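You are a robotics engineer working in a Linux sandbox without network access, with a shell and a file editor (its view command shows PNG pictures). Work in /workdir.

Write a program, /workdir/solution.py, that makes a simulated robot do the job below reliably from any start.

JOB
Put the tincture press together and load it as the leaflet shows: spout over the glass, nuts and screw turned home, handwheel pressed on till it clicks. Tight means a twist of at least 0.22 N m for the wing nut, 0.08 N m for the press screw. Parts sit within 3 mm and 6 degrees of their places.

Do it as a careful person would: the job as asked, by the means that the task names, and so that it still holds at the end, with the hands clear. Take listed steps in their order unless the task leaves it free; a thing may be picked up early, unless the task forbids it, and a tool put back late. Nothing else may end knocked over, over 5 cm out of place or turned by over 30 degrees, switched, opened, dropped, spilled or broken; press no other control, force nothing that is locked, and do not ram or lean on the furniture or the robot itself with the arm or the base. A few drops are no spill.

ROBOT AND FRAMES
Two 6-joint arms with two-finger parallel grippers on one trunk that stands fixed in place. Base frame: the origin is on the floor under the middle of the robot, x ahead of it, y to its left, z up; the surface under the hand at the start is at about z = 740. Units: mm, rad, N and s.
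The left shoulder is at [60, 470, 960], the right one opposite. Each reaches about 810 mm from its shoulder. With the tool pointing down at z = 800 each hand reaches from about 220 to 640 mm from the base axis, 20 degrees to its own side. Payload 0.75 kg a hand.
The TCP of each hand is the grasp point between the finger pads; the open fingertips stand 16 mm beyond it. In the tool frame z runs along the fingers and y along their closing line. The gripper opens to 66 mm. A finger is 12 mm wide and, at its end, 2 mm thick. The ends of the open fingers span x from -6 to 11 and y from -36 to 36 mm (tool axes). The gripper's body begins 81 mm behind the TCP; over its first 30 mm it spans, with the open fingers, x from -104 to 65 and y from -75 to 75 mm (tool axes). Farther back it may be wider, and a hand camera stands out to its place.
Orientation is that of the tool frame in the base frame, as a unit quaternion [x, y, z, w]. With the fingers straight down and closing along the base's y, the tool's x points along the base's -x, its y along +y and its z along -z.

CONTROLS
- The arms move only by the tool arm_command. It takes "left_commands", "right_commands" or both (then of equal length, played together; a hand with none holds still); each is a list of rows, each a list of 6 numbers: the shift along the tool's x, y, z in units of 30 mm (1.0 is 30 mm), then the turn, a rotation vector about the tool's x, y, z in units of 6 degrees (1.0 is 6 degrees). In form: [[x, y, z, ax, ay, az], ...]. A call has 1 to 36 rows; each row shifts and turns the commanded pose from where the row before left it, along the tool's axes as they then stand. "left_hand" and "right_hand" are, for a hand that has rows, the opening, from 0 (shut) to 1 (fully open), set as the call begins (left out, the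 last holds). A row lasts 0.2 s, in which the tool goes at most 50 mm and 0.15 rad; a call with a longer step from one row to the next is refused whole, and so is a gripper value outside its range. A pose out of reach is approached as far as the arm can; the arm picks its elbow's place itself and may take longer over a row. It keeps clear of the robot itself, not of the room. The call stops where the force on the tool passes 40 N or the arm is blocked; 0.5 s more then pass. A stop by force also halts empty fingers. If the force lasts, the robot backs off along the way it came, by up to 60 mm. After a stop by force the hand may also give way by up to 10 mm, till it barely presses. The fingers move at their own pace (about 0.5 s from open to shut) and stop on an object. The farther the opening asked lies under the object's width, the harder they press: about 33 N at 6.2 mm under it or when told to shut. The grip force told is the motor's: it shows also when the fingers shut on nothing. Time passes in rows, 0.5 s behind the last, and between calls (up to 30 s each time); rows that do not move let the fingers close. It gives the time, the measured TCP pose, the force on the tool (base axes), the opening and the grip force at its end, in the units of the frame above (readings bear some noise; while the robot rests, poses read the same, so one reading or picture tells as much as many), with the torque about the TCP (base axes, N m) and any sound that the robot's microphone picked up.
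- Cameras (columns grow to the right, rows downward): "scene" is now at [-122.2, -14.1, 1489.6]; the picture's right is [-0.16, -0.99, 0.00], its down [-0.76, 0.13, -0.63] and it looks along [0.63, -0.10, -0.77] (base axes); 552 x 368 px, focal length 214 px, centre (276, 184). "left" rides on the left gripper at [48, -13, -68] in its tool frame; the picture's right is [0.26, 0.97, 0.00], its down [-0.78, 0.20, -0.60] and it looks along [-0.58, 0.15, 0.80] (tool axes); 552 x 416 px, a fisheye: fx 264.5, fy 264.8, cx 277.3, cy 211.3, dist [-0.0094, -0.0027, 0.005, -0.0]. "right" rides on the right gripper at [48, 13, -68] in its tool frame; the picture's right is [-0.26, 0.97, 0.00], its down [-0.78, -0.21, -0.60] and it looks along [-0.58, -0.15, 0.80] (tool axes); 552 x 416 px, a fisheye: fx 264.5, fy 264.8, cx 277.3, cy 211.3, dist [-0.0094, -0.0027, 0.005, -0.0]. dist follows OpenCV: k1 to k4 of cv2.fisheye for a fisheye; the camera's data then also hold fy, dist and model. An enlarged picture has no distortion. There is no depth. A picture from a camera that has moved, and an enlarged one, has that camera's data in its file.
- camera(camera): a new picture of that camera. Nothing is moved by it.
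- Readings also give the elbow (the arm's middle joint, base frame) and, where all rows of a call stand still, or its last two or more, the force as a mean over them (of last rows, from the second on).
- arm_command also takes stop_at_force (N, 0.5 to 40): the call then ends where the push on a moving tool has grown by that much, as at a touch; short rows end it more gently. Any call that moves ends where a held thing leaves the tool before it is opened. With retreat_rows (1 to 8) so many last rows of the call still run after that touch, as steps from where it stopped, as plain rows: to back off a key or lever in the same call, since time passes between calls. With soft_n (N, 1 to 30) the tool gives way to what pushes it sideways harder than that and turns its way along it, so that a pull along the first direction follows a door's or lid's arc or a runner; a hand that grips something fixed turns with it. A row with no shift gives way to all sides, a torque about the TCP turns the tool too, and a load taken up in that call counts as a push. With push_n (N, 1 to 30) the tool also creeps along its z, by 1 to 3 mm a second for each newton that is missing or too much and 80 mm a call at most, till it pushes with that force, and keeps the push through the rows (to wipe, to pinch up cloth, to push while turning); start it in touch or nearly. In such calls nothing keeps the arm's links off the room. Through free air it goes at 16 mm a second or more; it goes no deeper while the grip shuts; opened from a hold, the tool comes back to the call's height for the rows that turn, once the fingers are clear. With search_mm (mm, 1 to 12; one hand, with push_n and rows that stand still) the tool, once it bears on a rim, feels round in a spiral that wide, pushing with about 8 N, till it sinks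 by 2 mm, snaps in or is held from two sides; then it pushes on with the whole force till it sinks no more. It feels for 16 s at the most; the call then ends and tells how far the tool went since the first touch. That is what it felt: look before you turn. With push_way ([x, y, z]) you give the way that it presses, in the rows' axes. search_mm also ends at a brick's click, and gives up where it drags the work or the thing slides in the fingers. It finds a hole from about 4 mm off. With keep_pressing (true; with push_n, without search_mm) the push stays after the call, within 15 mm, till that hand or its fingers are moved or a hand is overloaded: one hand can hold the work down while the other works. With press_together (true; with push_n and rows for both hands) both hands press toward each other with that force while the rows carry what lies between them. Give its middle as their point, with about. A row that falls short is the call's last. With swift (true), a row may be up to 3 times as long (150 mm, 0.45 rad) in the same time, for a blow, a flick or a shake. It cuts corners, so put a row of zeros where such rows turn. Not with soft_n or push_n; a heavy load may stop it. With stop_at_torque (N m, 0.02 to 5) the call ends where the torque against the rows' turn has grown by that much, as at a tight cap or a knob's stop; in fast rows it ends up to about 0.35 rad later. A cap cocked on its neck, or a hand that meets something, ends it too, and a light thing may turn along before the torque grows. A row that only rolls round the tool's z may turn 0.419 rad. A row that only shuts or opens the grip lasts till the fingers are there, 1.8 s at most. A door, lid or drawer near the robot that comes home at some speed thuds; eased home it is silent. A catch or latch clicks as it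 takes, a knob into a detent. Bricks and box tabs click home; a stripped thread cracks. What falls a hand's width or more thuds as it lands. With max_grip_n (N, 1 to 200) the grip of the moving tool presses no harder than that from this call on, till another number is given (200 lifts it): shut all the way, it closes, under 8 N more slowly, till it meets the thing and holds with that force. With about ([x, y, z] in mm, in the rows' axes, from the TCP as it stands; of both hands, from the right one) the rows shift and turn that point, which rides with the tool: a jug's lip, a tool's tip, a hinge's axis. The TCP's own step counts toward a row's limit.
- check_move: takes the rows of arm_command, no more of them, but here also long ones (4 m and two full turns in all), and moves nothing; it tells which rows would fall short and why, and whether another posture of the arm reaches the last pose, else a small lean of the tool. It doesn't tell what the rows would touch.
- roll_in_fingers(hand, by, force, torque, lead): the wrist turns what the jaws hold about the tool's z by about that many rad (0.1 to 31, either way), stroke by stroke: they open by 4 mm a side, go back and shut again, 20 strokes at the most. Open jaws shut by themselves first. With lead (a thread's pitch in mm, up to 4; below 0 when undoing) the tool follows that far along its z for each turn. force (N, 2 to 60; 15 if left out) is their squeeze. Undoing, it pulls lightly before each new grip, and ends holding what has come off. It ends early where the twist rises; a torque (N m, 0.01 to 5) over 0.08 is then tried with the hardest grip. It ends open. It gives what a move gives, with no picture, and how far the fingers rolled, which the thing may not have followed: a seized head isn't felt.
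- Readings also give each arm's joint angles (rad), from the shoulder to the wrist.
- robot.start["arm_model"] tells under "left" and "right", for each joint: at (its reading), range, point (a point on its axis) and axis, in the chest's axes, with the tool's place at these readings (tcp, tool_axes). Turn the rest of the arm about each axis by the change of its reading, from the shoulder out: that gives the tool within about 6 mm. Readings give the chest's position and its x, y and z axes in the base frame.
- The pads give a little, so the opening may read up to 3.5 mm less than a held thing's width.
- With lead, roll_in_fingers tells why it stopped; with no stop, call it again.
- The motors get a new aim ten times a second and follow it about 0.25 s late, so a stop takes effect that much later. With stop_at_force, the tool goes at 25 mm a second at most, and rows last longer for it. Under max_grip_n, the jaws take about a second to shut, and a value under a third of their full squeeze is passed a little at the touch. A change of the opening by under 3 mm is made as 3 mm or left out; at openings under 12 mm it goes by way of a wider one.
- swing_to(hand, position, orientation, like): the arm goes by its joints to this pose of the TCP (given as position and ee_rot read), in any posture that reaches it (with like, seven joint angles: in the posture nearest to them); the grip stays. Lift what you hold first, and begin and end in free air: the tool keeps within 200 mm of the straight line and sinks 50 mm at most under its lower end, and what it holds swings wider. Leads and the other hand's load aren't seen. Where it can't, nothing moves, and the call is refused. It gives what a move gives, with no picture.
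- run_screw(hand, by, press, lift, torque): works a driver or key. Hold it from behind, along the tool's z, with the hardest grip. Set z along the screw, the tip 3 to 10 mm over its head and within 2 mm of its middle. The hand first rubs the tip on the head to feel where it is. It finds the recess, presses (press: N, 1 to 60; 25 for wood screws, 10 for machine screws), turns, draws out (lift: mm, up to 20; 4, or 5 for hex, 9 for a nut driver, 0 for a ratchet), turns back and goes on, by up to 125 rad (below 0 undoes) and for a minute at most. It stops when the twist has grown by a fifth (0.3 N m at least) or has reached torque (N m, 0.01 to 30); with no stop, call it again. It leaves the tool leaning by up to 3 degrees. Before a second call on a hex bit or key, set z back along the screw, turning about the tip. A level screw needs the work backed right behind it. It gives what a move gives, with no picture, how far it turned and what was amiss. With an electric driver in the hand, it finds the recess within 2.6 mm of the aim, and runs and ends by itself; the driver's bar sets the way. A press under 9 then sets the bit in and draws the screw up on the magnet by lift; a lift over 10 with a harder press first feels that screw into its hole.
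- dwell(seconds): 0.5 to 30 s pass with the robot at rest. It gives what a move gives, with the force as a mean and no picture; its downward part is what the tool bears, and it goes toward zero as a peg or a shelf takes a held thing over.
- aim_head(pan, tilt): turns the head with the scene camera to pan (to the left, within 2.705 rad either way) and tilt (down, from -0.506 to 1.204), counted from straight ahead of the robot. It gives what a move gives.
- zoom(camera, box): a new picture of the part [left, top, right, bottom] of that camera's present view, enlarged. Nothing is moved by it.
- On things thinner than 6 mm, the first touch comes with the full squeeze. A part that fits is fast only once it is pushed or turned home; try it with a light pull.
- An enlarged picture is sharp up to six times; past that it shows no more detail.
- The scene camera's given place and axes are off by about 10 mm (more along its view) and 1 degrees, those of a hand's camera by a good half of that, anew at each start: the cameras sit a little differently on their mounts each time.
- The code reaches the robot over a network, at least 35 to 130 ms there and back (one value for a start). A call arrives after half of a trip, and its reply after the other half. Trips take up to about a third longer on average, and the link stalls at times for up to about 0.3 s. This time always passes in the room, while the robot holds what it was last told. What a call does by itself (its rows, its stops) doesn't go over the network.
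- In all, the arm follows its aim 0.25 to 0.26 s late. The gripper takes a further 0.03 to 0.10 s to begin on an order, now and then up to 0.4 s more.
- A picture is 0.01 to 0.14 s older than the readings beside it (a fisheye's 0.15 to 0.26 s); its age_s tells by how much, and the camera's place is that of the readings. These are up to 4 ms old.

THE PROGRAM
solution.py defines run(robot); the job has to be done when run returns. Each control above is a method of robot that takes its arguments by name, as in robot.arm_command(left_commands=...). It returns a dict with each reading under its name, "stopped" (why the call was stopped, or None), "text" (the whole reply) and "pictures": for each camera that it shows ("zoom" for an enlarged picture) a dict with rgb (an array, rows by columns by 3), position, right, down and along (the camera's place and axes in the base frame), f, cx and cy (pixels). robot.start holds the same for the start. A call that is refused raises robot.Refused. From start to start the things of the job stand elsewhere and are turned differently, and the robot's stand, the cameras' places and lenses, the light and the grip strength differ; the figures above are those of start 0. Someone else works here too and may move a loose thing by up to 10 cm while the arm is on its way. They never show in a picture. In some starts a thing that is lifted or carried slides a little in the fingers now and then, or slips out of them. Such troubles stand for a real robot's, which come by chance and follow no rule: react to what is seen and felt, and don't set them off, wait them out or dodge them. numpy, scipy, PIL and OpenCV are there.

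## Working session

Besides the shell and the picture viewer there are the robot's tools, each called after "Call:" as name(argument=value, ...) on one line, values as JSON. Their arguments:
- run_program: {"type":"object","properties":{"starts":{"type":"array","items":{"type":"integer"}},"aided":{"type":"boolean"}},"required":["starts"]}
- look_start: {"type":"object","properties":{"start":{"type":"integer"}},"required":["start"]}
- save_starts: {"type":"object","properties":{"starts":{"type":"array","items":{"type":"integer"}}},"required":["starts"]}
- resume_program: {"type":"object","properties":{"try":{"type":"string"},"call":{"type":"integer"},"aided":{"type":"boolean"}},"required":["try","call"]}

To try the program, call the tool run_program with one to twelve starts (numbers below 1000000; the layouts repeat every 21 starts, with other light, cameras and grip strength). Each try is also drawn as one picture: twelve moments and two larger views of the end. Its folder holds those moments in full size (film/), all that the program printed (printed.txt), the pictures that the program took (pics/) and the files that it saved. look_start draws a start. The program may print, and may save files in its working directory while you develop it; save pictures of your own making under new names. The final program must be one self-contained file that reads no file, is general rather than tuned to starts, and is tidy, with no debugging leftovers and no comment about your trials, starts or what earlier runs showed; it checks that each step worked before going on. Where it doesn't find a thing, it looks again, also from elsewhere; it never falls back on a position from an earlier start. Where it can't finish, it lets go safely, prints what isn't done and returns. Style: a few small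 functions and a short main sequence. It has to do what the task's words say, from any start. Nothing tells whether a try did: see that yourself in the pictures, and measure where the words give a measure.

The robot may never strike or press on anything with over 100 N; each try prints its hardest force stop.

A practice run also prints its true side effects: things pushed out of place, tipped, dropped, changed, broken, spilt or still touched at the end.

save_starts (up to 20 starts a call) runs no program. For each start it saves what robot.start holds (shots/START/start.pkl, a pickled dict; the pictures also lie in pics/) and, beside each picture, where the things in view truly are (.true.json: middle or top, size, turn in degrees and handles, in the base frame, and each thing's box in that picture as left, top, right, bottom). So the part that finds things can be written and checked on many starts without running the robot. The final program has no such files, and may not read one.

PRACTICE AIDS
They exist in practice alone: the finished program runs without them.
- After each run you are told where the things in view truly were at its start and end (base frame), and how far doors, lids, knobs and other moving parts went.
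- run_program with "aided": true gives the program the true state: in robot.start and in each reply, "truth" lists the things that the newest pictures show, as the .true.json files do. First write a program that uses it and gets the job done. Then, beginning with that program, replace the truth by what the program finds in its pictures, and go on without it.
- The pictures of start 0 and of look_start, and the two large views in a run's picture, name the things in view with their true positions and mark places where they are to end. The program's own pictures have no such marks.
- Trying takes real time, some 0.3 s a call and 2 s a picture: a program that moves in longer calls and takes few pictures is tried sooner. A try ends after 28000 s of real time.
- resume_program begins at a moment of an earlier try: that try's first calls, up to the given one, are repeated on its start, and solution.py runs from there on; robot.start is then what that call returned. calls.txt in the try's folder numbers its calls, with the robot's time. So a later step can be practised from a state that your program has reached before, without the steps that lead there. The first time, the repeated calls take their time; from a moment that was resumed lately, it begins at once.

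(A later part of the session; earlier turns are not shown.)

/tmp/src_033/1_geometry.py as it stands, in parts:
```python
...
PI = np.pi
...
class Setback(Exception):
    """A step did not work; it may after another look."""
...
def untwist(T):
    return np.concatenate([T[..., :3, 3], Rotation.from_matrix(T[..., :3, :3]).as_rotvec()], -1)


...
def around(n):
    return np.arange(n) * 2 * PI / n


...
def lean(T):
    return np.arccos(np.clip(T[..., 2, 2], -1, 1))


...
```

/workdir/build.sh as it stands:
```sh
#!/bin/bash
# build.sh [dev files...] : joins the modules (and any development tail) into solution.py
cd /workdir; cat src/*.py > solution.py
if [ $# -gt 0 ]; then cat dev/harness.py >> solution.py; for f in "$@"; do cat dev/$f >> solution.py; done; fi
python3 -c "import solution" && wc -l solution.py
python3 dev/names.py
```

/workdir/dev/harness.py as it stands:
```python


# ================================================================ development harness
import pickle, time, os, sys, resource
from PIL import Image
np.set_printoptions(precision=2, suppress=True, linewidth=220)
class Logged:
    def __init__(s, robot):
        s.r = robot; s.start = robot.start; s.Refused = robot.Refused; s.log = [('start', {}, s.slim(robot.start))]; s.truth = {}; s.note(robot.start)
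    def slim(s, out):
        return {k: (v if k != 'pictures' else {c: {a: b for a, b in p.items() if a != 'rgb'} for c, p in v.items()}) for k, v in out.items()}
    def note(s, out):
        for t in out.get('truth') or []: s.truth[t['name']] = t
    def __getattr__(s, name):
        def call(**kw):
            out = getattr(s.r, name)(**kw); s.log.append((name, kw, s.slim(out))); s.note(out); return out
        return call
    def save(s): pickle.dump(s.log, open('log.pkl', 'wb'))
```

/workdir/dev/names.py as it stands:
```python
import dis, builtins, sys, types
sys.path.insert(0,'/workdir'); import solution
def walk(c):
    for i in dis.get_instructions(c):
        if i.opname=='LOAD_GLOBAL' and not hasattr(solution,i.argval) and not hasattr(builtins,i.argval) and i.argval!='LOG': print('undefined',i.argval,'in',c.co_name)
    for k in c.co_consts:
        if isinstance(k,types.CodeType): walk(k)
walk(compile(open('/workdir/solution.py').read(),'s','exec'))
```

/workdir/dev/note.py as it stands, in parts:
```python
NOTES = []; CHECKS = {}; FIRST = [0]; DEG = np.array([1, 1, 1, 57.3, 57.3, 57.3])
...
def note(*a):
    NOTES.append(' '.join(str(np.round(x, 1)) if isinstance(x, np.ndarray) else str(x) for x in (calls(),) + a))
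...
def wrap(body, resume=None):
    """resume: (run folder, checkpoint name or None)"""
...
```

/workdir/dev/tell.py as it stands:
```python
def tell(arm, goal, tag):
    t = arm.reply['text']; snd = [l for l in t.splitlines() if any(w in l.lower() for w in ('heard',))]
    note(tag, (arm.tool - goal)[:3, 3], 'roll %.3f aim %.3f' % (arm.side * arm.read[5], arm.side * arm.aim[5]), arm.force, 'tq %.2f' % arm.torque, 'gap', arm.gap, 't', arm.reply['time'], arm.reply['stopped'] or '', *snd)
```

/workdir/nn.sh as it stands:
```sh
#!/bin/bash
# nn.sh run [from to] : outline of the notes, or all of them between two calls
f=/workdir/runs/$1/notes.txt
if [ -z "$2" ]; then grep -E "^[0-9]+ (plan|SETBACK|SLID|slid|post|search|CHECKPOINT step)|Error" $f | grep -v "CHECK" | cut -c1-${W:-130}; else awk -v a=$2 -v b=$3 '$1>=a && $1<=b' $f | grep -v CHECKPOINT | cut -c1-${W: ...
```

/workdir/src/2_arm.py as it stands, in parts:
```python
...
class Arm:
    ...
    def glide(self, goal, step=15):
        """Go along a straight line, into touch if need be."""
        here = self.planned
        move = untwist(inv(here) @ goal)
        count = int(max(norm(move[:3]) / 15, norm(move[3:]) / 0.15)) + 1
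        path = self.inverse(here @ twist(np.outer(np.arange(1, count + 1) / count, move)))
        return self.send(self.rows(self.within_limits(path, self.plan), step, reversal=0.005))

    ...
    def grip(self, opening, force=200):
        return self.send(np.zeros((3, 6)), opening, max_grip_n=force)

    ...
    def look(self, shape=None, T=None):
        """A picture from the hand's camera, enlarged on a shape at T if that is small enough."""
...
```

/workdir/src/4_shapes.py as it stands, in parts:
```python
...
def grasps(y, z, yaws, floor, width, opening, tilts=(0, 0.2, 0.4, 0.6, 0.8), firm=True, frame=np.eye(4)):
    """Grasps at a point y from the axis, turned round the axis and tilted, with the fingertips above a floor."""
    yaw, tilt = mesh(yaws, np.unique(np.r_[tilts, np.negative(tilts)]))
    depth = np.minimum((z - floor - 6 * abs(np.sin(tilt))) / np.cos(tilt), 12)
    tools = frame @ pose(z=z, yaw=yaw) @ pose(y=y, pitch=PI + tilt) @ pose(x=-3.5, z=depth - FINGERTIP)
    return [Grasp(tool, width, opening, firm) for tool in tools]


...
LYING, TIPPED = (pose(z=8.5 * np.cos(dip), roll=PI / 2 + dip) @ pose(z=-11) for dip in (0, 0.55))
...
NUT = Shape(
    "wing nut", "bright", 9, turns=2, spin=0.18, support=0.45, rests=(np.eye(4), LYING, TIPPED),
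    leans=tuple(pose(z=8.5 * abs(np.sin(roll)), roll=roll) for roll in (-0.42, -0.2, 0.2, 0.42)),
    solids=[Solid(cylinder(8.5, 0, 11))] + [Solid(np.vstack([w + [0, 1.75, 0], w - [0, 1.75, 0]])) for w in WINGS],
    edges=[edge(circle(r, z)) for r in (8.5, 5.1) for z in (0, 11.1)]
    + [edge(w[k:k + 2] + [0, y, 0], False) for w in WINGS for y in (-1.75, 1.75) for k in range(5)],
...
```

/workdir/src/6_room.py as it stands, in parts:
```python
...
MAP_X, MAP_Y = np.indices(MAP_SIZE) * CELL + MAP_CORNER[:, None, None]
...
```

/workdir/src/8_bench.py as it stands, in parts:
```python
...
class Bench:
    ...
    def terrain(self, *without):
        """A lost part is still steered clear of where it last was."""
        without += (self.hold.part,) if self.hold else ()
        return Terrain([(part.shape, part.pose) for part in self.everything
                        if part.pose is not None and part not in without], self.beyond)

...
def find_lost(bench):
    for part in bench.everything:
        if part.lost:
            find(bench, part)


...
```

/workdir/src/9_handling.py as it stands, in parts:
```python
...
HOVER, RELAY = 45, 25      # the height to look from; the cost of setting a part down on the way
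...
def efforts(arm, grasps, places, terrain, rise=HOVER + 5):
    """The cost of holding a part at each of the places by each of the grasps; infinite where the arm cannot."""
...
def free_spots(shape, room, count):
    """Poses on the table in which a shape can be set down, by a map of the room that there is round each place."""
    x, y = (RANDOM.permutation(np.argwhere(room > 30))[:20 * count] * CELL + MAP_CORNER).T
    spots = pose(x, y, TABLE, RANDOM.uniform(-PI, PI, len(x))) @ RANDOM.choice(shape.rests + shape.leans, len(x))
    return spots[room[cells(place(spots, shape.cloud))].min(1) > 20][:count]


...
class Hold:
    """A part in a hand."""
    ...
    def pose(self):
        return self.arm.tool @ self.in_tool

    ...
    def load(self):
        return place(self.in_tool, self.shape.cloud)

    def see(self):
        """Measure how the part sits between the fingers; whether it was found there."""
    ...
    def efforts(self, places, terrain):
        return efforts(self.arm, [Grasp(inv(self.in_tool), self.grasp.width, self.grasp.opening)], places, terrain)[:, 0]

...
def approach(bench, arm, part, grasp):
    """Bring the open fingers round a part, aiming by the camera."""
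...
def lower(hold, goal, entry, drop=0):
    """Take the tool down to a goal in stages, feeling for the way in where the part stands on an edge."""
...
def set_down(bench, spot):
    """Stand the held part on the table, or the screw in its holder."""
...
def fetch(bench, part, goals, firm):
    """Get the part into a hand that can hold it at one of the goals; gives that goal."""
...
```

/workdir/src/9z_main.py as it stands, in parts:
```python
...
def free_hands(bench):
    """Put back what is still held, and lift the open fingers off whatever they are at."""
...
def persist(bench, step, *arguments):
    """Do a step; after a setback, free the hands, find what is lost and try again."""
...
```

```bash
cd /workdir; cat > dev/x10.py <<'E'
def lying_spots(b, nut, n=600):
    t = b.terrain(nut); sp = free_spots(NUT, t.free * (np.hypot(MAP_X - 330, abs(MAP_Y) - 330) < 130), 7 * n)
    return sp[abs(lean(sp) - PI / 2) < 0.05], t
def trial(b, k):
    nut = min(b.parts[7:9], key=lambda p: 1000 * (abs(lean(p.pose) - PI / 2) > 0.1) + np.hypot(p.pose[0, 3] - 330, abs(p.pose[1, 3]) - 330))
    tilt, floor, squeeze = CONDS[k % len(CONDS)]
    gs = grasps(0, 8.5, around(2) + PI / 2, floor, 40, 56, (tilt,), False, inv(LYING) @ pose(y=-5.5))
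    for _ in range(2):
        costs = np.array([efforts(arm, gs, nut.pose[None], b.terrain(nut))[0] for arm in b.arms])
        if costs.min() < 25 and abs(lean(nut.pose) - PI / 2) < 0.1: break
        sp, t = lying_spots(b, nut); ok = np.min([efforts(arm, gs, sp, t).min(1) for arm in b.arms], 0) < 15
        set_down(b, fetch(b, nut, sp[ok], False))
    else: return
    a, g = np.unravel_index(costs.argmin(), costs.shape); arm = b.arms[a]
    approach(b, arm, nut, gs[g]); rock = [n for n in NOTES if 'measure wing' in n][-1].split(']')[0].split()[-1]
    arm.grip(0, squeeze); gap0 = arm.gap; arm.look(NUT, nut.pose)
    b.hold, nut.lost = Hold(arm, nut, gs[g]), True
    arm.glide(pose(z=HOVER) @ arm.planned, 10)
    ok = -6 < arm.gap - 40 < 3 and b.hold.see()
    note('TRIAL', tilt, floor, squeeze, 'rock', rock, 'gap', gap0, arm.gap, 'OK' if ok else 'FAIL', untwist(b.hold.in_tool @ gs[g].tool) * DEG)
    if not ok: raise Setback('trial failed')
    nxt = CONDS[(k + 1) % len(CONDS)]; gs = grasps(0, 8.5, around(2) + PI / 2, nxt[1], 40, 56, (nxt[0],), False, inv(LYING) @ pose(y=-5.5))
    sp, t = lying_spots(b, nut); c = b.hold.efforts(sp, t) + np.min([efforts(a, gs, sp, t).min(1) for a in b.arms], 0) + norm((sp - b.hold.origin)[:, :3, 3], axis=1) / 30
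    set_down(b, sp[c.argmin()] if np.isfinite(c.min()) else b.hold.origin)
CONDS = [(t, f, s) for t in (0.15, 0.45, 0.7) for f in (0, -1.5) for s in (5, 200)]
def body(b):
    persist(b, survey); np.random.default_rng(int(b.base.pose[0, 3] * 100)).shuffle(CONDS)
    for k in range(18):
        try: find_lost(b); trial(b, k)
        except Setback as e:
            note('SETBACK', e); free_hands(b)
            if 'cannot be found' in str(e): return
run = wrap(body)
E
./build.sh note.py tell.py x10.py
```

```text
1814 solution.py
```

Call:
run_program(starts=[21,22,23,25,27,28,30,34])

```text
start 21: the program ran to its end; ended at 636 s after 217 calls; force stops 0; side effects: none; picture: runs/036_start21/film.png
truly, at the start (base frame, mm): tincture press base middle [608.0, -79.0, 844.0], turned 93.0 degrees; dram glass middle [322.0, 360.0, 762.0], turned 3.0 degrees; spouted drip pan middle [405.0, 95.0, 749.0], turned 114.0 degrees; grooved drain disc middle [266.0, 125.0, 745.0], turned -76.0 degrees; perforated sleeve middle [325.0, 261.0, 772.0], turned -2.0 degrees; muslin herb bundle middle [412.0, 358.0, 760.0], turned -26.0 degrees; black press plate middle [373.0, -337.0, 757.0], turned -75.0 degrees; green crossbar middle [332.0, -155.0, 751.0], turned 94.0 degrees; wing nut middle [377.0, -9.0, 748.0], turned -178.0 degrees; wing nut middle [438.0, -98.0, 748.0], turned -107.0 degrees; press screw middle [468.0, -268.0, 803.0], turned -73.0 degrees; red handwheel middle [234.0, -338.0, 750.0], turned -23.0 degrees; press screw holder middle [468.0, -268.0, 760.0], turned -73.0 degrees
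truly, at the end (base frame, mm): tincture press base middle [608.0, -79.0, 844.0], turned 93.0 degrees; dram glass middle [322.0, 360.0, 762.0], turned 3.0 degrees; spouted drip pan middle [405.0, 95.0, 749.0], turned 114.0 degrees; grooved drain disc middle [266.0, 125.0, 745.0], turned -76.0 degrees; perforated sleeve middle [325.0, 261.0, 772.0], turned -2.0 degrees; muslin herb bundle middle [412.0, 358.0, 760.0], turned -26.0 degrees; black press plate middle [373.0, -337.0, 757.0], turned -75.0 degrees; green crossbar middle [332.0, -155.0, 751.0], turned 94.0 degrees; wing nut middle [307.0, -233.0, 750.0], turned 130.0 degrees; wing nut middle [251.0, -125.0, 751.0], turned -150.0 degrees; press screw middle [468.0, -268.0, 803.0], turned -73.0 degrees; red handwheel middle [234.0, -338.0, 750.0], turned -23.0 degrees; press screw holder middle [468.0, -268.0, 760.0], turned -73.0 degrees
real 881 16 setbacks 725 MB

start 22: the program ran to its end; ended at 1471 s after 533 calls; force stops 0; side effects: none; picture: runs/036_start22/film.png
truly, at the start (base frame, mm): tincture press base middle [414.0, 46.0, 844.0], turned 14.0 degrees; dram glass middle [250.0, 37.0, 762.0], turned 69.0 degrees; spouted drip pan middle [472.0, 264.0, 749.0], turned 76.0 degrees; grooved drain disc middle [254.0, 373.0, 745.0], turned 108.0 degrees; perforated sleeve middle [469.0, 432.0, 772.0], turned -27.0 degrees; muslin herb bundle middle [236.0, 159.0, 760.0], turned -46.0 degrees; black press plate middle [233.0, -46.0, 757.0], turned 90.0 degrees; green crossbar middle [416.0, -110.0, 751.0], turned -3.0 degrees; wing nut middle [422.0, -377.0, 748.0], turned -97.0 degrees; wing nut middle [356.0, -332.0, 748.0], turned -26.0 degrees; press screw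 middle [441.0, -221.0, 803.0], turned -105.0 degrees; red handwheel middle [263.0, -190.0, 750.0], turned 160.0 degrees; press screw holder middle [441.0, -221.0, 760.0], turned -105.0 degrees; tincture press leaflet middle [693.0, 343.0, 873.0], turned -90.0 degrees
truly, at the end (base frame, mm): tincture press base middle [414.0, 46.0, 844.0], turned 14.0 degrees; dram glass middle [250.0, 37.0, 762.0], turned 69.0 degrees; spouted drip pan middle [472.0, 264.0, 749.0], turned 76.0 degrees; grooved drain disc middle [254.0, 373.0, 745.0], turned 108.0 degrees; perforated sleeve middle [469.0, 432.0, 772.0], turned -27.0 degrees; muslin herb bundle middle [236.0, 159.0, 760.0], turned -46.0 degrees; black press plate middle [233.0, -46.0, 757.0], turned 90.0 degrees; green crossbar middle [416.0, -110.0, 751.0], turned -3.0 degrees; wing nut middle [502.0, -306.0, 751.0], turned 57.0 degrees; wing nut middle [325.0, -234.0, 747.0], turned 117.0 degrees; press screw middle [441.0, -221.0, 803.0], turned -105.0 degrees; red handwheel middle [263.0, -190.0, 750.0], turned 160.0 degrees; press screw holder middle [441.0, -221.0, 760.0], turned -105.0 degrees
real 1602 11 setbacks 620 MB

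start 23: the program ran to its end; ended at 1018 s after 431 calls; force stops 1, the hardest at 40 N; side effects: none; picture: runs/036_start23/film.png
truly, at the start (base frame, mm): tincture press base middle [590.0, 25.0, 844.0], turned 105.0 degrees; dram glass middle [354.0, 24.0, 762.0], turned 57.0 degrees; spouted drip pan middle [617.0, 290.0, 749.0], turned -11.0 degrees; grooved drain disc middle [340.0, 332.0, 745.0], turned 64.0 degrees; perforated sleeve middle [432.0, 286.0, 772.0], turned -83.0 degrees; muslin herb bundle middle [395.0, 426.0, 760.0], turned -117.0 degrees; black press plate middle [405.0, 191.0, 757.0], turned -80.0 degrees; green crossbar middle [390.0, -330.0, 751.0], turned -150.0 degrees; wing nut middle [293.0, -157.0, 748.0], turned -3.0 degrees; wing nut middle [347.0, -123.0, 748.0], turned -81.0 degrees; press screw middle [596.0, -152.0, 803.0], turned -124.0 degrees; red handwheel middle [435.0, -216.0, 750.0], turned 68.0 degrees; press screw holder middle [596.0, -153.0, 760.0], turned -124.0 degrees
truly, at the end (base frame, mm): tincture press base middle [590.0, 25.0, 844.0], turned 105.0 degrees; dram glass middle [354.0, 24.0, 762.0], turned 57.0 degrees; spouted drip pan middle [617.0, 290.0, 749.0], turned -11.0 degrees; grooved drain disc middle [340.0, 332.0, 745.0], turned 64.0 degrees; perforated sleeve middle [432.0, 286.0, 772.0], turned -83.0 degrees; muslin herb bundle middle [395.0, 426.0, 760.0], turned -117.0 degrees; black press plate middle [405.0, 191.0, 757.0], turned -80.0 degrees; green crossbar middle [390.0, -330.0, 751.0], turned -150.0 degrees; wing nut middle [294.0, -224.0, 747.0], turned 83.0 degrees; wing nut middle [347.0, -273.0, 748.0], turned -138.0 degrees; press screw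 middle [596.0, -152.0, 803.0], turned -124.0 degrees; red handwheel middle [435.0, -216.0, 750.0], turned 68.0 degrees; press screw holder middle [596.0, -153.0, 760.0], turned -124.0 degrees
real 1254 6 setbacks 302 MB

start 25: the program ran to its end; ended at 370 s after 109 calls; force stops 0; side effects: none; picture: runs/036_start25/film.png
truly, at the start (base frame, mm): tincture press base middle [501.0, 42.0, 844.0], turned -81.0 degrees; dram glass middle [278.0, 266.0, 762.0], turned -155.0 degrees; spouted drip pan middle [492.0, 327.0, 749.0], turned -69.0 degrees; grooved drain disc middle [246.0, 131.0, 745.0], turned -15.0 degrees; perforated sleeve middle [262.0, 450.0, 772.0], turned 111.0 degrees; muslin herb bundle middle [457.0, 522.0, 760.0], turned 6.0 degrees; black press plate middle [333.0, -250.0, 757.0], turned -150.0 degrees; green crossbar middle [328.0, 85.0, 751.0], turned -97.0 degrees; wing nut middle [230.0, 16.0, 748.0], turned -93.0 degrees; wing nut middle [582.0, -121.0, 748.0], turned 70.0 degrees; press screw middle [481.0, -136.0, 803.0], turned -89.0 degrees; red handwheel middle [315.0, -153.0, 750.0], turned 15.0 degrees; press screw holder middle [481.0, -136.0, 760.0], turned -89.0 degrees
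truly, at the end (base frame, mm): tincture press base middle [501.0, 42.0, 844.0], turned -81.0 degrees; dram glass middle [278.0, 266.0, 762.0], turned -155.0 degrees; spouted drip pan middle [492.0, 327.0, 749.0], turned -69.0 degrees; grooved drain disc middle [246.0, 131.0, 745.0], turned -15.0 degrees; perforated sleeve middle [262.0, 450.0, 772.0], turned 111.0 degrees; muslin herb bundle middle [457.0, 522.0, 760.0], turned 6.0 degrees; black press plate middle [333.0, -250.0, 757.0], turned -150.0 degrees; green crossbar middle [328.0, 85.0, 751.0], turned -97.0 degrees; wing nut middle [230.0, 16.0, 748.0], turned -93.0 degrees; wing nut middle [582.0, -121.0, 748.0], turned 70.0 degrees; press screw middle [481.0, -136.0, 803.0], turned -89.0 degrees; red handwheel middle [315.0, -153.0, 750.0], turned 15.0 degrees; press screw holder middle [481.0, -136.0, 760.0], turned -89.0 degrees
real 638 18 setbacks 345 MB

start 27: the program ran to its end; ended at 1425 s after 564 calls; force stops 0; side effects: none; picture: runs/036_start27/film.png
truly, at the start (base frame, mm): tincture press base middle [516.0, 40.0, 844.0], turned -93.0 degrees; dram glass middle [267.0, 266.0, 762.0], turned -172.0 degrees; spouted drip pan middle [299.0, 113.0, 749.0], turned -96.0 degrees; grooved drain disc middle [531.0, 258.0, 745.0], turned 154.0 degrees; perforated sleeve middle [465.0, 472.0, 772.0], turned 39.0 degrees; muslin herb bundle middle [244.0, 432.0, 760.0], turned 99.0 degrees; black press plate middle [293.0, -83.0, 757.0], turned 113.0 degrees; green crossbar middle [570.0, -203.0, 751.0], turned 86.0 degrees; wing nut middle [222.0, 205.0, 748.0], turned -31.0 degrees; wing nut middle [205.0, -255.0, 748.0], turned -87.0 degrees; press screw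 middle [452.0, -149.0, 803.0], turned -86.0 degrees; red handwheel middle [413.0, -249.0, 750.0], turned 129.0 degrees; press screw holder middle [452.0, -149.0, 760.0], turned -86.0 degrees
truly, at the end (base frame, mm): tincture press base middle [516.0, 40.0, 844.0], turned -93.0 degrees; dram glass middle [267.0, 266.0, 762.0], turned -172.0 degrees; spouted drip pan middle [299.0, 113.0, 749.0], turned -96.0 degrees; grooved drain disc middle [531.0, 258.0, 745.0], turned 154.0 degrees; perforated sleeve middle [465.0, 472.0, 772.0], turned 39.0 degrees; muslin herb bundle middle [244.0, 432.0, 760.0], turned 99.0 degrees; black press plate middle [293.0, -83.0, 757.0], turned 113.0 degrees; green crossbar middle [570.0, -203.0, 751.0], turned 86.0 degrees; wing nut middle [367.0, 236.0, 747.0], turned -171.0 degrees; wing nut middle [332.0, -231.0, 748.0], turned -138.0 degrees; press screw middle [452.0, -149.0, 803.0], turned -86.0 degrees; red handwheel middle [431.0, -254.0, 750.0], turned 31.0 degrees; press screw holder middle [452.0, -149.0, 760.0], turned -86.0 degrees
real 1561 11 setbacks 724 MB

start 28: the program ran to its end; ended at 636 s after 198 calls; force stops 0; side effects: press nut0 on the floor; picture: runs/036_start28/film.png
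truly, at the start (base frame, mm): tincture press base middle [535.0, 136.0, 844.0], turned -91.0 degrees; dram glass middle [321.0, 313.0, 762.0], turned -74.0 degrees; spouted drip pan middle [602.0, 427.0, 749.0], turned 101.0 degrees; grooved drain disc middle [314.0, 219.0, 745.0], turned 161.0 degrees; perforated sleeve middle [437.0, 414.0, 772.0], turned 74.0 degrees; muslin herb bundle middle [473.0, 505.0, 760.0], turned 91.0 degrees; black press plate middle [405.0, -101.0, 757.0], turned -179.0 degrees; green crossbar middle [483.0, -35.0, 751.0], turned 1.0 degrees; wing nut middle [331.0, -40.0, 748.0], turned -81.0 degrees; wing nut middle [335.0, 110.0, 748.0], turned 166.0 degrees; press screw middle [627.0, -110.0, 803.0], turned -88.0 degrees; red handwheel middle [354.0, -239.0, 750.0], turned -32.0 degrees; press screw holder middle [627.0, -111.0, 760.0], turned -88.0 degrees
truly, at the end (base frame, mm): tincture press base middle [535.0, 136.0, 844.0], turned -91.0 degrees; dram glass middle [414.0, 336.0, 762.0], turned -71.0 degrees; spouted drip pan middle [602.0, 427.0, 749.0], turned 101.0 degrees; grooved drain disc middle [314.0, 219.0, 745.0], turned 161.0 degrees; perforated sleeve middle [437.0, 414.0, 772.0], turned 74.0 degrees; muslin herb bundle middle [473.0, 505.0, 760.0], turned 91.0 degrees; black press plate middle [405.0, -101.0, 757.0], turned -179.0 degrees; green crossbar middle [483.0, -35.0, 751.0], turned 1.0 degrees; wing nut middle [383.0, 246.0, 747.0], turned -55.0 degrees; press screw middle [627.0, -110.0, 803.0], turned -88.0 degrees; red handwheel middle [354.0, -239.0, 750.0], turned -32.0 degrees
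real 917 3 setbacks 267 MB

start 30: the program ran to its end; ended at 673 s after 243 calls; force stops 0; side effects: none; picture: runs/036_start30/film.png
truly, at the start (base frame, mm): tincture press base middle [499.0, -51.0, 844.0], turned -75.0 degrees; dram glass middle [280.0, 159.0, 762.0], turned -58.0 degrees; spouted drip pan middle [576.0, 169.0, 749.0], turned -120.0 degrees; grooved drain disc middle [442.0, 123.0, 745.0], turned -77.0 degrees; perforated sleeve middle [541.0, 401.0, 772.0], turned -66.0 degrees; muslin herb bundle middle [334.0, 407.0, 760.0], turned 115.0 degrees; black press plate middle [306.0, 42.0, 757.0], turned 62.0 degrees; green crossbar middle [553.0, -329.0, 751.0], turned -170.0 degrees; wing nut middle [315.0, -153.0, 748.0], turned -22.0 degrees; wing nut middle [467.0, -239.0, 748.0], turned 73.0 degrees; press screw middle [554.0, -241.0, 803.0], turned -77.0 degrees; red handwheel middle [409.0, -419.0, 750.0], turned -27.0 degrees; press screw holder middle [554.0, -241.0, 760.0], turned -77.0 degrees
truly, at the end (base frame, mm): tincture press base middle [499.0, -51.0, 844.0], turned -75.0 degrees; dram glass middle [280.0, 159.0, 762.0], turned -58.0 degrees; spouted drip pan middle [576.0, 169.0, 749.0], turned -120.0 degrees; grooved drain disc middle [442.0, 123.0, 745.0], turned -77.0 degrees; perforated sleeve middle [541.0, 401.0, 772.0], turned -66.0 degrees; muslin herb bundle middle [334.0, 407.0, 760.0], turned 115.0 degrees; black press plate middle [306.0, 42.0, 757.0], turned 62.0 degrees; green crossbar middle [553.0, -329.0, 751.0], turned -170.0 degrees; wing nut middle [342.0, -245.0, 751.0], turned 16.0 degrees; wing nut middle [369.0, -248.0, 751.0], turned 14.0 degrees; press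 screw middle [554.0, -241.0, 803.0], turned -77.0 degrees; red handwheel middle [409.0, -419.0, 750.0], turned -27.0 degrees; press screw holder middle [554.0, -241.0, 760.0], turned -77.0 degrees
real 959 14 setbacks 427 MB

start 34: the program ran to its end; ended at 452 s after 151 calls; force stops 0; side effects: none; picture: runs/036_start34/film.png
truly, at the start (base frame, mm): tincture press base middle [483.0, 137.0, 844.0], turned -100.0 degrees; dram glass middle [469.0, 499.0, 762.0], turned -10.0 degrees; spouted drip pan middle [612.0, 413.0, 749.0], turned -40.0 degrees; grooved drain disc middle [328.0, 273.0, 745.0], turned -14.0 degrees; perforated sleeve middle [401.0, 398.0, 772.0], turned -161.0 degrees; muslin herb bundle middle [445.0, 303.0, 760.0], turned -157.0 degrees; black press plate middle [419.0, -231.0, 757.0], turned -18.0 degrees; green crossbar middle [645.0, 116.0, 751.0], turned -91.0 degrees; wing nut middle [388.0, -33.0, 748.0], turned -151.0 degrees; wing nut middle [529.0, -9.0, 748.0], turned -17.0 degrees; press screw middle [567.0, -89.0, 803.0], turned -72.0 degrees; red handwheel middle [452.0, -117.0, 750.0], turned -119.0 degrees; press screw holder middle [567.0, -89.0, 760.0], turned -72.0 degrees
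truly, at the end (base frame, mm): tincture press base middle [483.0, 137.0, 844.0], turned -100.0 degrees; dram glass middle [469.0, 499.0, 762.0], turned -10.0 degrees; spouted drip pan middle [612.0, 413.0, 749.0], turned -40.0 degrees; grooved drain disc middle [328.0, 273.0, 745.0], turned -14.0 degrees; perforated sleeve middle [401.0, 398.0, 772.0], turned -161.0 degrees; muslin herb bundle middle [445.0, 303.0, 760.0], turned -157.0 degrees; black press plate middle [419.0, -231.0, 757.0], turned -18.0 degrees; green crossbar middle [645.0, 116.0, 751.0], turned -91.0 degrees; wing nut middle [331.0, -232.0, 747.0], turned -25.0 degrees; wing nut middle [529.0, -9.0, 748.0], turned -17.0 degrees; press screw middle [567.0, -89.0, 803.0], turned -72.0 degrees; red handwheel middle [452.0, -117.0, 750.0], turned -119.0 degrees; press screw holder middle [567.0, -89.0, 760.0], turned -72.0 degrees
real 645 17 setbacks 270 MB
```

```bash
cd /workdir; grep -h TRIAL runs/036_*/notes.txt | cut -d' ' -f3- | sort | cut -c1-110; grep -h SETBACK runs/036_*/notes.txt | cut -d' ' -f3- | cut -c1-60| sort | uniq -c
```

```text
0.15 -1.5 200 rock -18.4 gap 11.8 11.8 FAIL [ 1.1  0.   0.9  0.  -0.  -0. ]
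0.15 -1.5 200 rock 0.3 gap 38.9 38.9 OK [-0.1 -0.3  0.7  0.9 -0.1  0.8]
0.15 -1.5 200 rock 16.6 gap 2.9 2.9 FAIL [-0.6  0.   0.6 -0.   0.  -0. ]
0.15 -1.5 200 rock 17.6 gap 0.5 0.5 FAIL [-0.4  0.   1.3 -0.   0.  -0. ]
0.15 -1.5 200 rock 18. gap 2.8 2.8 FAIL [ 0.6  0.   0.6  0.  -0.  -0. ]
0.15 -1.5 5 rock -0.7 gap 39.5 39.5 OK [ 0.5  0.1  0.7  0.2 -0.4  0.2]
0.15 -1.5 5 rock -18.3 gap 37.6 37.6 OK [ -1.5  -1.5   1.5 -17.8  -0.3  -2.8]
0.15 -1.5 5 rock 17.3 gap 53.9 21.8 FAIL [-1.4  0.   0.5 -0.   0.  -0. ]
0.15 -1.5 5 rock 17.7 gap 49.3 18.3 FAIL [-0.4 -0.   0.9  0.  -0.   0. ]
0.15 0 200 rock -0.7 gap 38.9 38.9 OK [-1.5 -0.1 -0.4 -0.4 -0.6  0.2]
0.15 0 200 rock -18. gap 10.6 10.6 FAIL [ 0.7  0.   0.3  0.  -0.   0. ]
0.15 0 200 rock 17. gap 0.0 0.0 FAIL [-1.2  0.  -0.6 -0.   0.  -0. ]
0.15 0 200 rock 17.2 gap 9.6 9.6 FAIL [-1.4  0.  -0.2 -0.   0.  -0. ]
0.15 0 200 rock 17.3 gap 11.2 11.2 FAIL [ 0.   0.   0.5 -0.   0.  -0. ]
0.15 0 200 rock 17.5 gap 10.0 10.0 FAIL [-0.4  0.   0.2 -0.   0.  -0. ]
0.15 0 200 rock 17.7 gap 38.3 38.3 OK [ -0.6  -2.8   1.7 -15.   -0.3   2.7]
0.15 0 5 rock -1.6 gap 49.1 18.9 FAIL [-1.8  0.  -1.  -0.   0.  -0. ]
0.15 0 5 rock -17.5 gap 38.0 38.0 OK [ -1.2  -2.    0.2 -17.   -0.6  -1.3]
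0.15 0 5 rock -18.5 gap 37.7 37.7 OK [ -1.   -2.5  -0.  -18.4   0.5  -2.4]
0.15 0 5 rock 18.4 gap 37.6 37.6 OK [-0.6  1.7  0.7 18.6  0.2  1.3]
0.45 -1.5 200 rock -0.7 gap 38.9 38.9 OK [-1.3 -0.   0.4 -0.6 -0.5 -0.1]
0.45 -1.5 200 rock -1.9 gap 38.8 38.8 OK [-0.6 -0.6  1.5 -1.4  0.3 -0.2]
0.45 -1.5 200 rock -17.8 gap 37.7 37.7 OK [ -1.2  -1.5   1.2 -15.1  -0.5  -7.8]
0.45 -1.5 200 rock 14.5 gap 37.8 37.7 OK [-1.3  1.5  1.2 14.5 -0.6  7. ]
0.45 -1.5 200 rock 17.1 gap 37.8 37.8 OK [-0.7  1.3 -0.2 14.9 -1.4  8.5]
0.45 -1.5 200 rock 17.7 gap 37.8 37.8 OK [-0.5  1.5  2.4 15.9 -2.1  6.2]
0.45 -1.5 200 rock 17.9 gap 38.3 38.3 OK [  0.7  -2.3   0.1 -11.2  -0.7   7.3]
0.45 -1.5 5 rock -17.6 gap 39.1 38.9 OK [-2.9  1.8  0.7 16.6  0.2  7.6]
0.45 -1.5 5 rock 18.2 gap 45.2 14.8 FAIL [ 1.1  0.   1.1  0.   0.  -0. ]
0.45 0 200 rock -15.6 gap 38.2 38.2 OK [ -1.5  -1.5  -1.8 -11.   -0.   -9. ]
0.45 0 200 rock -17.7 gap 10.1 9.9 FAIL [-1.7  0.  -0.4  0.   0.   0. ]
0.45 0 200 rock 17.4 gap 37.8 37.8 OK [-0.5  3.2  1.3 15.8 -0.3 -7.5]
0.45 0 200 rock 17.9 gap 38.0 38.0 OK [ -0.1  -3.4   0.6 -15.5  -0.7   8. ]
0.45 0 200 rock 9.5 gap 38.2 38.2 OK [-1.   1.5 -0.9 12.3 -0.2  7.7]
0.45 0 5 rock -17.9 gap 38.6 38.6 OK [ 0.   3.2  0.9 16.4 -0.2 -6.7]
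0.45 0 5 rock -17.9 gap 38.9 38.9 OK [  2.4  -2.5  -0.3 -15.7  -0.    7. ]
0.45 0 5 rock -18. gap 38.6 38.6 OK [ 0.3  2.7  0.3 15.7 -0.4 -6.7]
0.45 0 5 rock -3.9 gap 38.8 38.8 OK [ -0.8  -1.7   0.8 -12.2   0.2  -9.7]
0.45 0 5 rock 4.1 gap 37.4 18.0 FAIL [-0.7  0.  -1.5  0.   0.   0. ]
0.7 -1.5 200 rock -18.1 gap 38.0 38.0 OK [  0.1   2.1   2.4  13.   -1.1 -11.3]
0.7 -1.5 200 rock -2. gap 38.8 38.8 OK [-0.4  0.1  0.1 -0.9 -1.   0.1]
0.7 -1.5 5 rock 0.2 gap 39.7 39.7 OK [ 3.6 -0.1 -1.6 -2.4 -0.7  2.3]
0.7 -1.5 5 rock 14.3 gap 38.6 38.6 OK [-1.3  1.2  0.8 12.4 -0.7 10.9]
0.7 -1.5 5 rock 14.5 gap 39.0 38.9 OK [-0.6  0.7  1.   8.6 -2.4  8.1]
0.7 -1.5 5 rock 17.8 gap 38.8 38.6 OK [  1.1  -2.4   2.3 -13.8  -0.9  13. ]
0.7 -1.5 5 rock 18. gap 38.6 38.6 OK [ -0.4  -3.    3.2 -13.7  -0.7  11.5]
0.7 0 200 rock -0.3 gap 38.9 38.9 OK [ 0.7 -0.6  0.1 -1.6 -0.1  1.6]
0.7 0 200 rock -0.8 gap 38.9 38.9 OK [ 0.9  0.1  1.5 -0.4  0.4  1. ]
0.7 0 200 rock -17.1 gap 37.8 37.8 OK [  0.8  -3.5   0.9 -13.6  -0.1  11.5]
0.7 0 200 rock -18.4 gap 37.7 37.7 OK [  1.4  -3.4   0.  -15.4  -0.9  12.8]
0.7 0 200 rock 14.6 gap 37.8 0.0 FAIL [-0.1  0.   0.7  0.  -0.   0. ]
0.7 0 200 rock 15.2 gap 38.1 38.1 OK [-0.1  0.8  0.9  6.3 -1.7  4.6]
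0.7 0 200 rock 16.2 gap 38.0 38.0 OK [ 0.6  1.8  0.9 12.8 -0.1 10.3]
0.7 0 200 rock 17.3 gap 37.8 37.8 OK [  0.3   3.2   1.2  13.4  -0.4 -11.8]
0.7 0 200 rock 18. gap 38.0 0.0 FAIL [-0.6  0.   1.8  0.   0.  -0. ]
0.7 0 5 rock -18.3 gap 38.6 38.6 OK [ -0.3  -2.2  -0.4 -14.3   0.5 -10.6]
0.7 0 5 rock 17.4 gap 51.6 23.2 FAIL [ 1.1  0.  -0.6 -0.  -0.  -0. ]
0.7 0 5 rock 17.9 gap 38.4 38.4 OK [  1.3  -3.    0.2 -14.2  -0.9  13.8]
     58 no hand can take the wing nut there
      7 the fingers did not get round the wing nut
      1 the left arm is at the end of its reach
      4 the right arm is at the end of its reach
      1 the right arm was stopped: stopped in row 7 (right hand): th
      1 the wing nut cannot be found
      6 the wing nut is not where it was
     18 trial failed
```

```bash
cd /workdir; for r in runs/036_*; do grep -B4 -E "SETBACK (the fingers|.*end of its|.*not where|.*stopped)" $r/notes.txt | sed "s/^/${r#*start} /" | cut -c1-130; done | grep -v TRIAL | head -100; grep -n -i "force" runs/036_start23/calls.txt | head
```

```text
21 98 at [-1.9 -0.  -0.2  0.2 -0.4  0.1] [-1.2 -0.9  1.8]
21 102 hand wing nut 0.70 gap 38.9 [  2.4  -2.5  -0.3 -15.7  -0.    7. ]
21 104 hand wing nut 0.88 gap 38.9 [  2.1  -3.1   0.1 -17.4  -0.2   6.3]
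21 104 SETBACK the right arm is at the end of its reach
22 152 measure wing nut right 0.24 [-12.2   5.  -25.1  15.6  75.2 -62.4] [23.7 23.1 22.6 21.1 21.1]
22 158 measure wing nut right 0.76 [   0.2   -0.5    3.5    0.1   -0.1 -175.7] [75.7 75.7 75.7 75.7 75.7]
22 158 measure wing nut right 0.74 [-0.  -0.   1.5  0.   0.1 -0.1] 
22 161 measure wing nut right 0.12 [-13.2   1.2 -13.4   0.1  11.5  -1.1] 
22 161 SETBACK the wing nut is not where it was
22 --
22 238 at [-1.   0.5 -1.9 -0.2 -0.1  0.3] [-8.  -1.5  3.6]
22 242 hand wing nut 0.83 gap 38.6 [ -0.4  -3.    3.2 -13.7  -0.7  11.5]
22 244 hand wing nut 0.81 gap 38.6 [ -0.5  -3.    3.3 -13.5  -0.6  11.6]
22 244 SETBACK the right arm is at the end of its reach
22 --
22 480 measure wing nut right 0.86 [-0.  -0.2 -0.2 -0.4 -0.1 17.9] 
22 481 at [-0.2 -0.4  0.1  0.2  0.  -0.2] [-0.9 -1.2  2.1]
22 485 hand wing nut 0.87 gap 38.0 [ -0.1  -3.4   0.6 -15.5  -0.7   8. ]
22 486 SETBACK the right arm was stopped: stopped in row 7 (right hand): the held thing left the tool; the commanded pose is now t
23 300 measure wing nut right 0.72 [-3.4 -1.1 -0.2  1.9  0.4 15.1] [71.2 42.9 39.7 35.5 33.3]
23 302 measure wing nut right 0.80 [ 0.1  0.2  1.2  0.4 -0.9 18.1] 
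23 304 measure wing nut right 0.67 [-0.1  0.2 -0.4  0.3  0.8 17.1] 
23 305 at [ 0.5  1.8 -3.4 -0.3  0.3 -0.3] [-6.1 -3.5 12.4]
23 305 SETBACK the fingers did not get round the wing nut
23 --
23 333 at [-0.2  1.3 -0.4  0.3  0.2 -0.4] [-5.8 -3.8  2.2]
23 336 hand wing nut 0.76 gap 38.9 [ 0.4 -0.   0.4 -0.5  0.7  0.5]
23 338 hand wing nut 0.72 gap 38.9 [ 0.6 -0.2  0.4 -0.8  0.6  0.5]
23 344 measure wing nut right 0.61 [  0.8  -0.8   0.4   1.5   0.1 -18.4] [54.  42.5 30.5 30.3 29.7]
23 344 SETBACK the wing nut is not where it was
23 --
23 370 measure wing nut right 0.67 [-4.3  1.1 -0.6  2.3  0.2 17.7] [62.1 35.1 31.1 30.  28.9]
23 372 measure wing nut right 0.79 [-0.3  0.1  0.2  0.3 -0.6 18.1] 
23 377 measure wing nut right 0.71 [-0.1 -0.1 -0.3  0.3  0.6 17.1] 
23 378 at [-1.2 -0.7 -1.9 -0.1 -0.5 -0.4] [-4.5 -4.7 10.3]
23 378 SETBACK the fingers did not get round the wing nut
23 --
23 403 measure wing nut right 0.75 [  2.5   0.6  -0.5   0.9   0.4 -15.6] [62.  46.  40.1 38.  36.5]
23 405 measure wing nut right 0.84 [ -0.1  -0.3   0.4   0.2  -0.1 -17.6] 
23 407 measure wing nut right 0.82 [  0.4  -0.1  -0.    0.1  -0.  -17.6] 
23 408 at [ 2.6 -3.3 -0.5  0.7  0.3 -0.1] [-4.7 -4.6  9.9]
23 408 SETBACK the fingers did not get round the wing nut
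27 91 measure wing nut right 0.79 [-1.8  1.3  0.2  2.1 -1.  11.8] [70.2 34.6 31.7 29.8 23.3]
27 93 measure wing nut right 0.85 [-0.2 -1.3 -0.1  0.5  1.2 16.8] 
27 96 measure wing nut right 0.91 [ 0.1  0.5  0.6  0.3 -0.1 17.3] 
27 97 at [ 0.4 -0.1 -1.7 -0.  -0.3 -0.1] [ 1.3  1.4 11.2]
27 97 SETBACK the fingers did not get round the wing nut
27 --
27 152 at [-0.4  0.3 -0.6 -0.1  0.1 -0.2] [-3.2  5.8  4.3]
27 156 hand wing nut 0.75 gap 37.8 [  0.8  -3.5   0.9 -13.6  -0.1  11.5]
27 158 hand wing nut 0.82 gap 37.6 [  1.1  -3.7   0.8 -14.3  -0.6  11.7]
27 158 SETBACK the left arm is at the end of its reach
27 --
27 354 at [-1.  -0.3 -2.4  0.2  0.3 -0.4] [-4.3 -4.6  8.4]
27 358 hand wing nut 0.81 gap 38.6 [  1.1  -2.4   2.3 -13.8  -0.9  13. ]
27 360 hand wing nut 0.81 gap 38.6 [  1.1  -2.4   2.4 -13.8  -0.9  13. ]
27 360 SETBACK the right arm is at the end of its reach
27 362 hand wing nut 0.80 gap 38.6 [  1.1  -2.4   2.4 -13.6  -0.8  13.1]
27 373 measure wing nut right 0.21 [ 0.7 -4.3  0.3 -1.3 -8.5 11.7] 
27 373 SETBACK the wing nut is not where it was
27 --
27 410 at [-1.4  0.8 -0.6 -0.4  0.  -0. ] [-4.9 -3.9  7.6]
27 414 hand wing nut 0.79 gap 38.4 [  1.3  -3.    0.2 -14.2  -0.9  13.8]
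27 416 hand wing nut 0.82 gap 38.4 [  1.4  -2.9  -0.  -13.9  -0.9  14. ]
27 416 SETBACK the right arm is at the end of its reach
27 418 hand wing nut 0.84 gap 38.4 [  1.4  -3.   -0.  -13.8  -0.9  14.1]
27 429 measure wing nut right 0.42 [ -0.4 -13.3   9.4   0.2   3.3 -24.1] 
27 429 SETBACK the wing nut is not where it was
27 --
27 442 measure wing nut right 0.79 [  0.1   0.2  -0.   -0.2   0.1 -15.8] 
27 445 measure wing nut right 0.88 [ -0.6  -0.9  -0.3  -0.6  -0.1 -18.2] 
27 448 measure wing nut right 0.88 [ -0.3  -0.9  -0.3  -0.7   0.3 -18.1] 
27 449 at [-1.8 -0.4 -3.  -0.1 -0.  -0.1] [-5.5 -5.6  9.1]
27 449 SETBACK the fingers did not get round the wing nut
27 457 measure wing nut right 0.84 [  0.3   1.1  -0.   -0.4   0.1 -17.7] 
27 459 measure wing nut right 0.89 [  0.    0.   -0.1  -0.5  -0.2 -18.1] 
27 460 at [-1.7  1.6 -1.6 -0.4 -0.  -0.1] [-2.  -3.6 10.5]
27 460 SETBACK the fingers did not get round the wing nut
27 --
27 532 measure wing nut right 0.79 [-4.7  1.   0.   2.4  2.5 18.2] [68.4 37.6 33.9 33.5 32.5]
27 534 measure wing nut right 0.84 [ 0.3  0.3 -0.6  0.2  0.3 17.8] 
27 538 measure wing nut right 0.85 [-0.1 -0.1  0.3  0.3  0.  17.7] 
27 539 at [-0.7 -0.5 -2.7 -0.2 -0.4 -0.3] [-3.1 -4.9  9.8]
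27 539 SETBACK the fingers did not get round the wing nut
28 84 hand wing nut 0.70 gap 38.9 [ 0.7 -0.6  0.1 -1.6 -0.1  1.6]
28 86 hand wing nut 0.78 gap 38.9 [ 1.5 -0.7 -0.3 -1.9 -1.   1.6]
28 93 measure wing nut left 0.61 [-1.6  0.4 -0.6 -0.3 -0.7 18. ] [58.4 43.4 37.3 30.4 30.1]
28 93 SETBACK the wing nut is not where it was
30 69 measure crossbar right 0.69 [ 0.2  0.   1.   0.  -0.2 -0. ] 
30 71 measure handwheel right 0.62 [ 0.7  0.6 -0.2  0.1  0.   4.2] 
30 71 measure handwheel right 0.65 [-0.   0.  -0.1  0.1  0.1  0. ] 
30 74 measure wing nut right 0.10 [ 8.2  8.1 22.  -0.1 13.1  1.8] 
30 74 SETBACK the wing nut is not where it was
```

```bash
cd /workdir; python3 - <<'E'
import pickle,glob
for r in sorted(glob.glob('runs/036_*')):
    log=pickle.load(open(r+'/log.pkl','rb'))
    for i,(n,kw,o) in enumerate(log):
        h=[l for l in o['text'].splitlines() if 'heard' in l.lower()]
        if o.get('stopped') or h: print(r[-2:],i,(o.get('stopped') or '')[:90],[x[:60] for x in h])
E
W=140 ./nn.sh 036_start28 93 140;  W=140 ./nn.sh 036_start27 354 380
```

```text
21 108 stopped in row 6 (right hand): the held thing left the tool; the commanded pose is now the []
21 144 stopped in row 3 (right hand): the held thing left the tool; the commanded pose is now the []
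22 282 stopped in row 10 (right hand): the held thing left the tool; the commanded pose is now th []
22 486 stopped in row 7 (right hand): the held thing left the tool; the commanded pose is now the []
22 528 stopped in row 5 (right hand): the held thing left the tool; the commanded pose is now the []
23 317 stopped in row 1 (right hand): the force on the tool passed its limit at 40 N (the reading []
27 163 stopped in row 6 (left hand): the held thing left the tool; the commanded pose is now the  []
27 323 stopped in row 5 (left hand): the held thing left the tool; the commanded pose is now the  []
28 152  ['heard: thud']
28 153  ['heard: thud']
30 95 stopped in row 3 (right hand): the held thing left the tool; the commanded pose is now the []
34 103 stopped in row 8 (right hand): the held thing left the tool; the commanded pose is now the []
93 measure wing nut left 0.61 [-1.6  0.4 -0.6 -0.3 -0.7 18. ] [58.4 43.4 37.3 30.4 30.1]
93 SETBACK the wing nut is not where it was
100 measure wing nut left 0.65 [-2.1 -0.4 -1.1  0.8 -0.7  3.5] [64.7 55.1 46.4 45.  34.3]
100 measure wing nut left 0.66 [ 0.   0.1  0.   0.2 -0.1  3.1] 
103 measure wing nut left 0.77 [-0.2  0.3 -0.2  0.1  0.5 17. ] 
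106 measure wing nut left 0.78 [-0.3 -0.1  0.2  0.  -0.2 17.1] 
107 at [ 0.9  0.4 -1.6  0.1  0.4  0. ] [-2.1  1.   5.1]
111 hand wing nut 0.78 gap 37.8 [-0.7  1.3 -0.2 14.9 -1.4  8.5]
111 TRIAL 0.45 -1.5 200 rock 17.1 gap 37.8 37.8 OK [-0.7  1.3 -0.2 14.9 -1.4  8.5]
113 hand wing nut 0.85 gap 37.8 [-0.9  1.1 -0.  15.1 -0.9  9.2]
120 measure wing nut left 0.87 [-1.   6.1  6.5 30.6  2.6 -0.2] [87.  85.8 47.5 46.3 31.1]
124 measure wing nut right 0.89 [ 0.1 -4.7  0.4  0.2  0.5 -0.8] 
127 measure wing nut right 0.90 [ 0.1 -0.1 -0.1  0.1 -0.  -0.7] 
128 at [-0.4 -0.9  0.   0.3 -0.1 -0.4] [-0.4 -0.6  5.8]
132 hand wing nut 0.96 gap 39.5 [ 0.5  0.1  0.7  0.2 -0.4  0.2]
132 TRIAL 0.15 -1.5 5 rock -0.7 gap 39.5 39.5 OK [ 0.5  0.1  0.7  0.2 -0.4  0.2]
134 hand wing nut 0.95 gap 39.5 [ 0.8  0.2  0.5  0.4 -0.7  0.3]
140 measure wing nut right 0.84 [-1.6  0.6 -0.8  0.4  0.1 17.4] [66.3 64.  39.  37.5 35.9]
354 at [-1.  -0.3 -2.4  0.2  0.3 -0.4] [-4.3 -4.6  8.4]
358 hand wing nut 0.81 gap 38.6 [  1.1  -2.4   2.3 -13.8  -0.9  13. ]
358 TRIAL 0.7 -1.5 5 rock 17.8 gap 38.8 38.6 OK [  1.1  -2.4   2.3 -13.8  -0.9  13. ]
360 hand wing nut 0.81 gap 38.6 [  1.1  -2.4   2.4 -13.8  -0.9  13. ]
360 SETBACK the right arm is at the end of its reach
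362 hand wing nut 0.80 gap 38.6 [  1.1  -2.4   2.4 -13.6  -0.8  13.1]
373 measure wing nut right 0.21 [ 0.7 -4.3  0.3 -1.3 -8.5 11.7] 
373 SETBACK the wing nut is not where it was
380 measure wing nut right 0.38 [ -1.4  -2.2   7.    1.9   0.5 142. ] [33.5 32.2 32.2 27.5 27.3]
```

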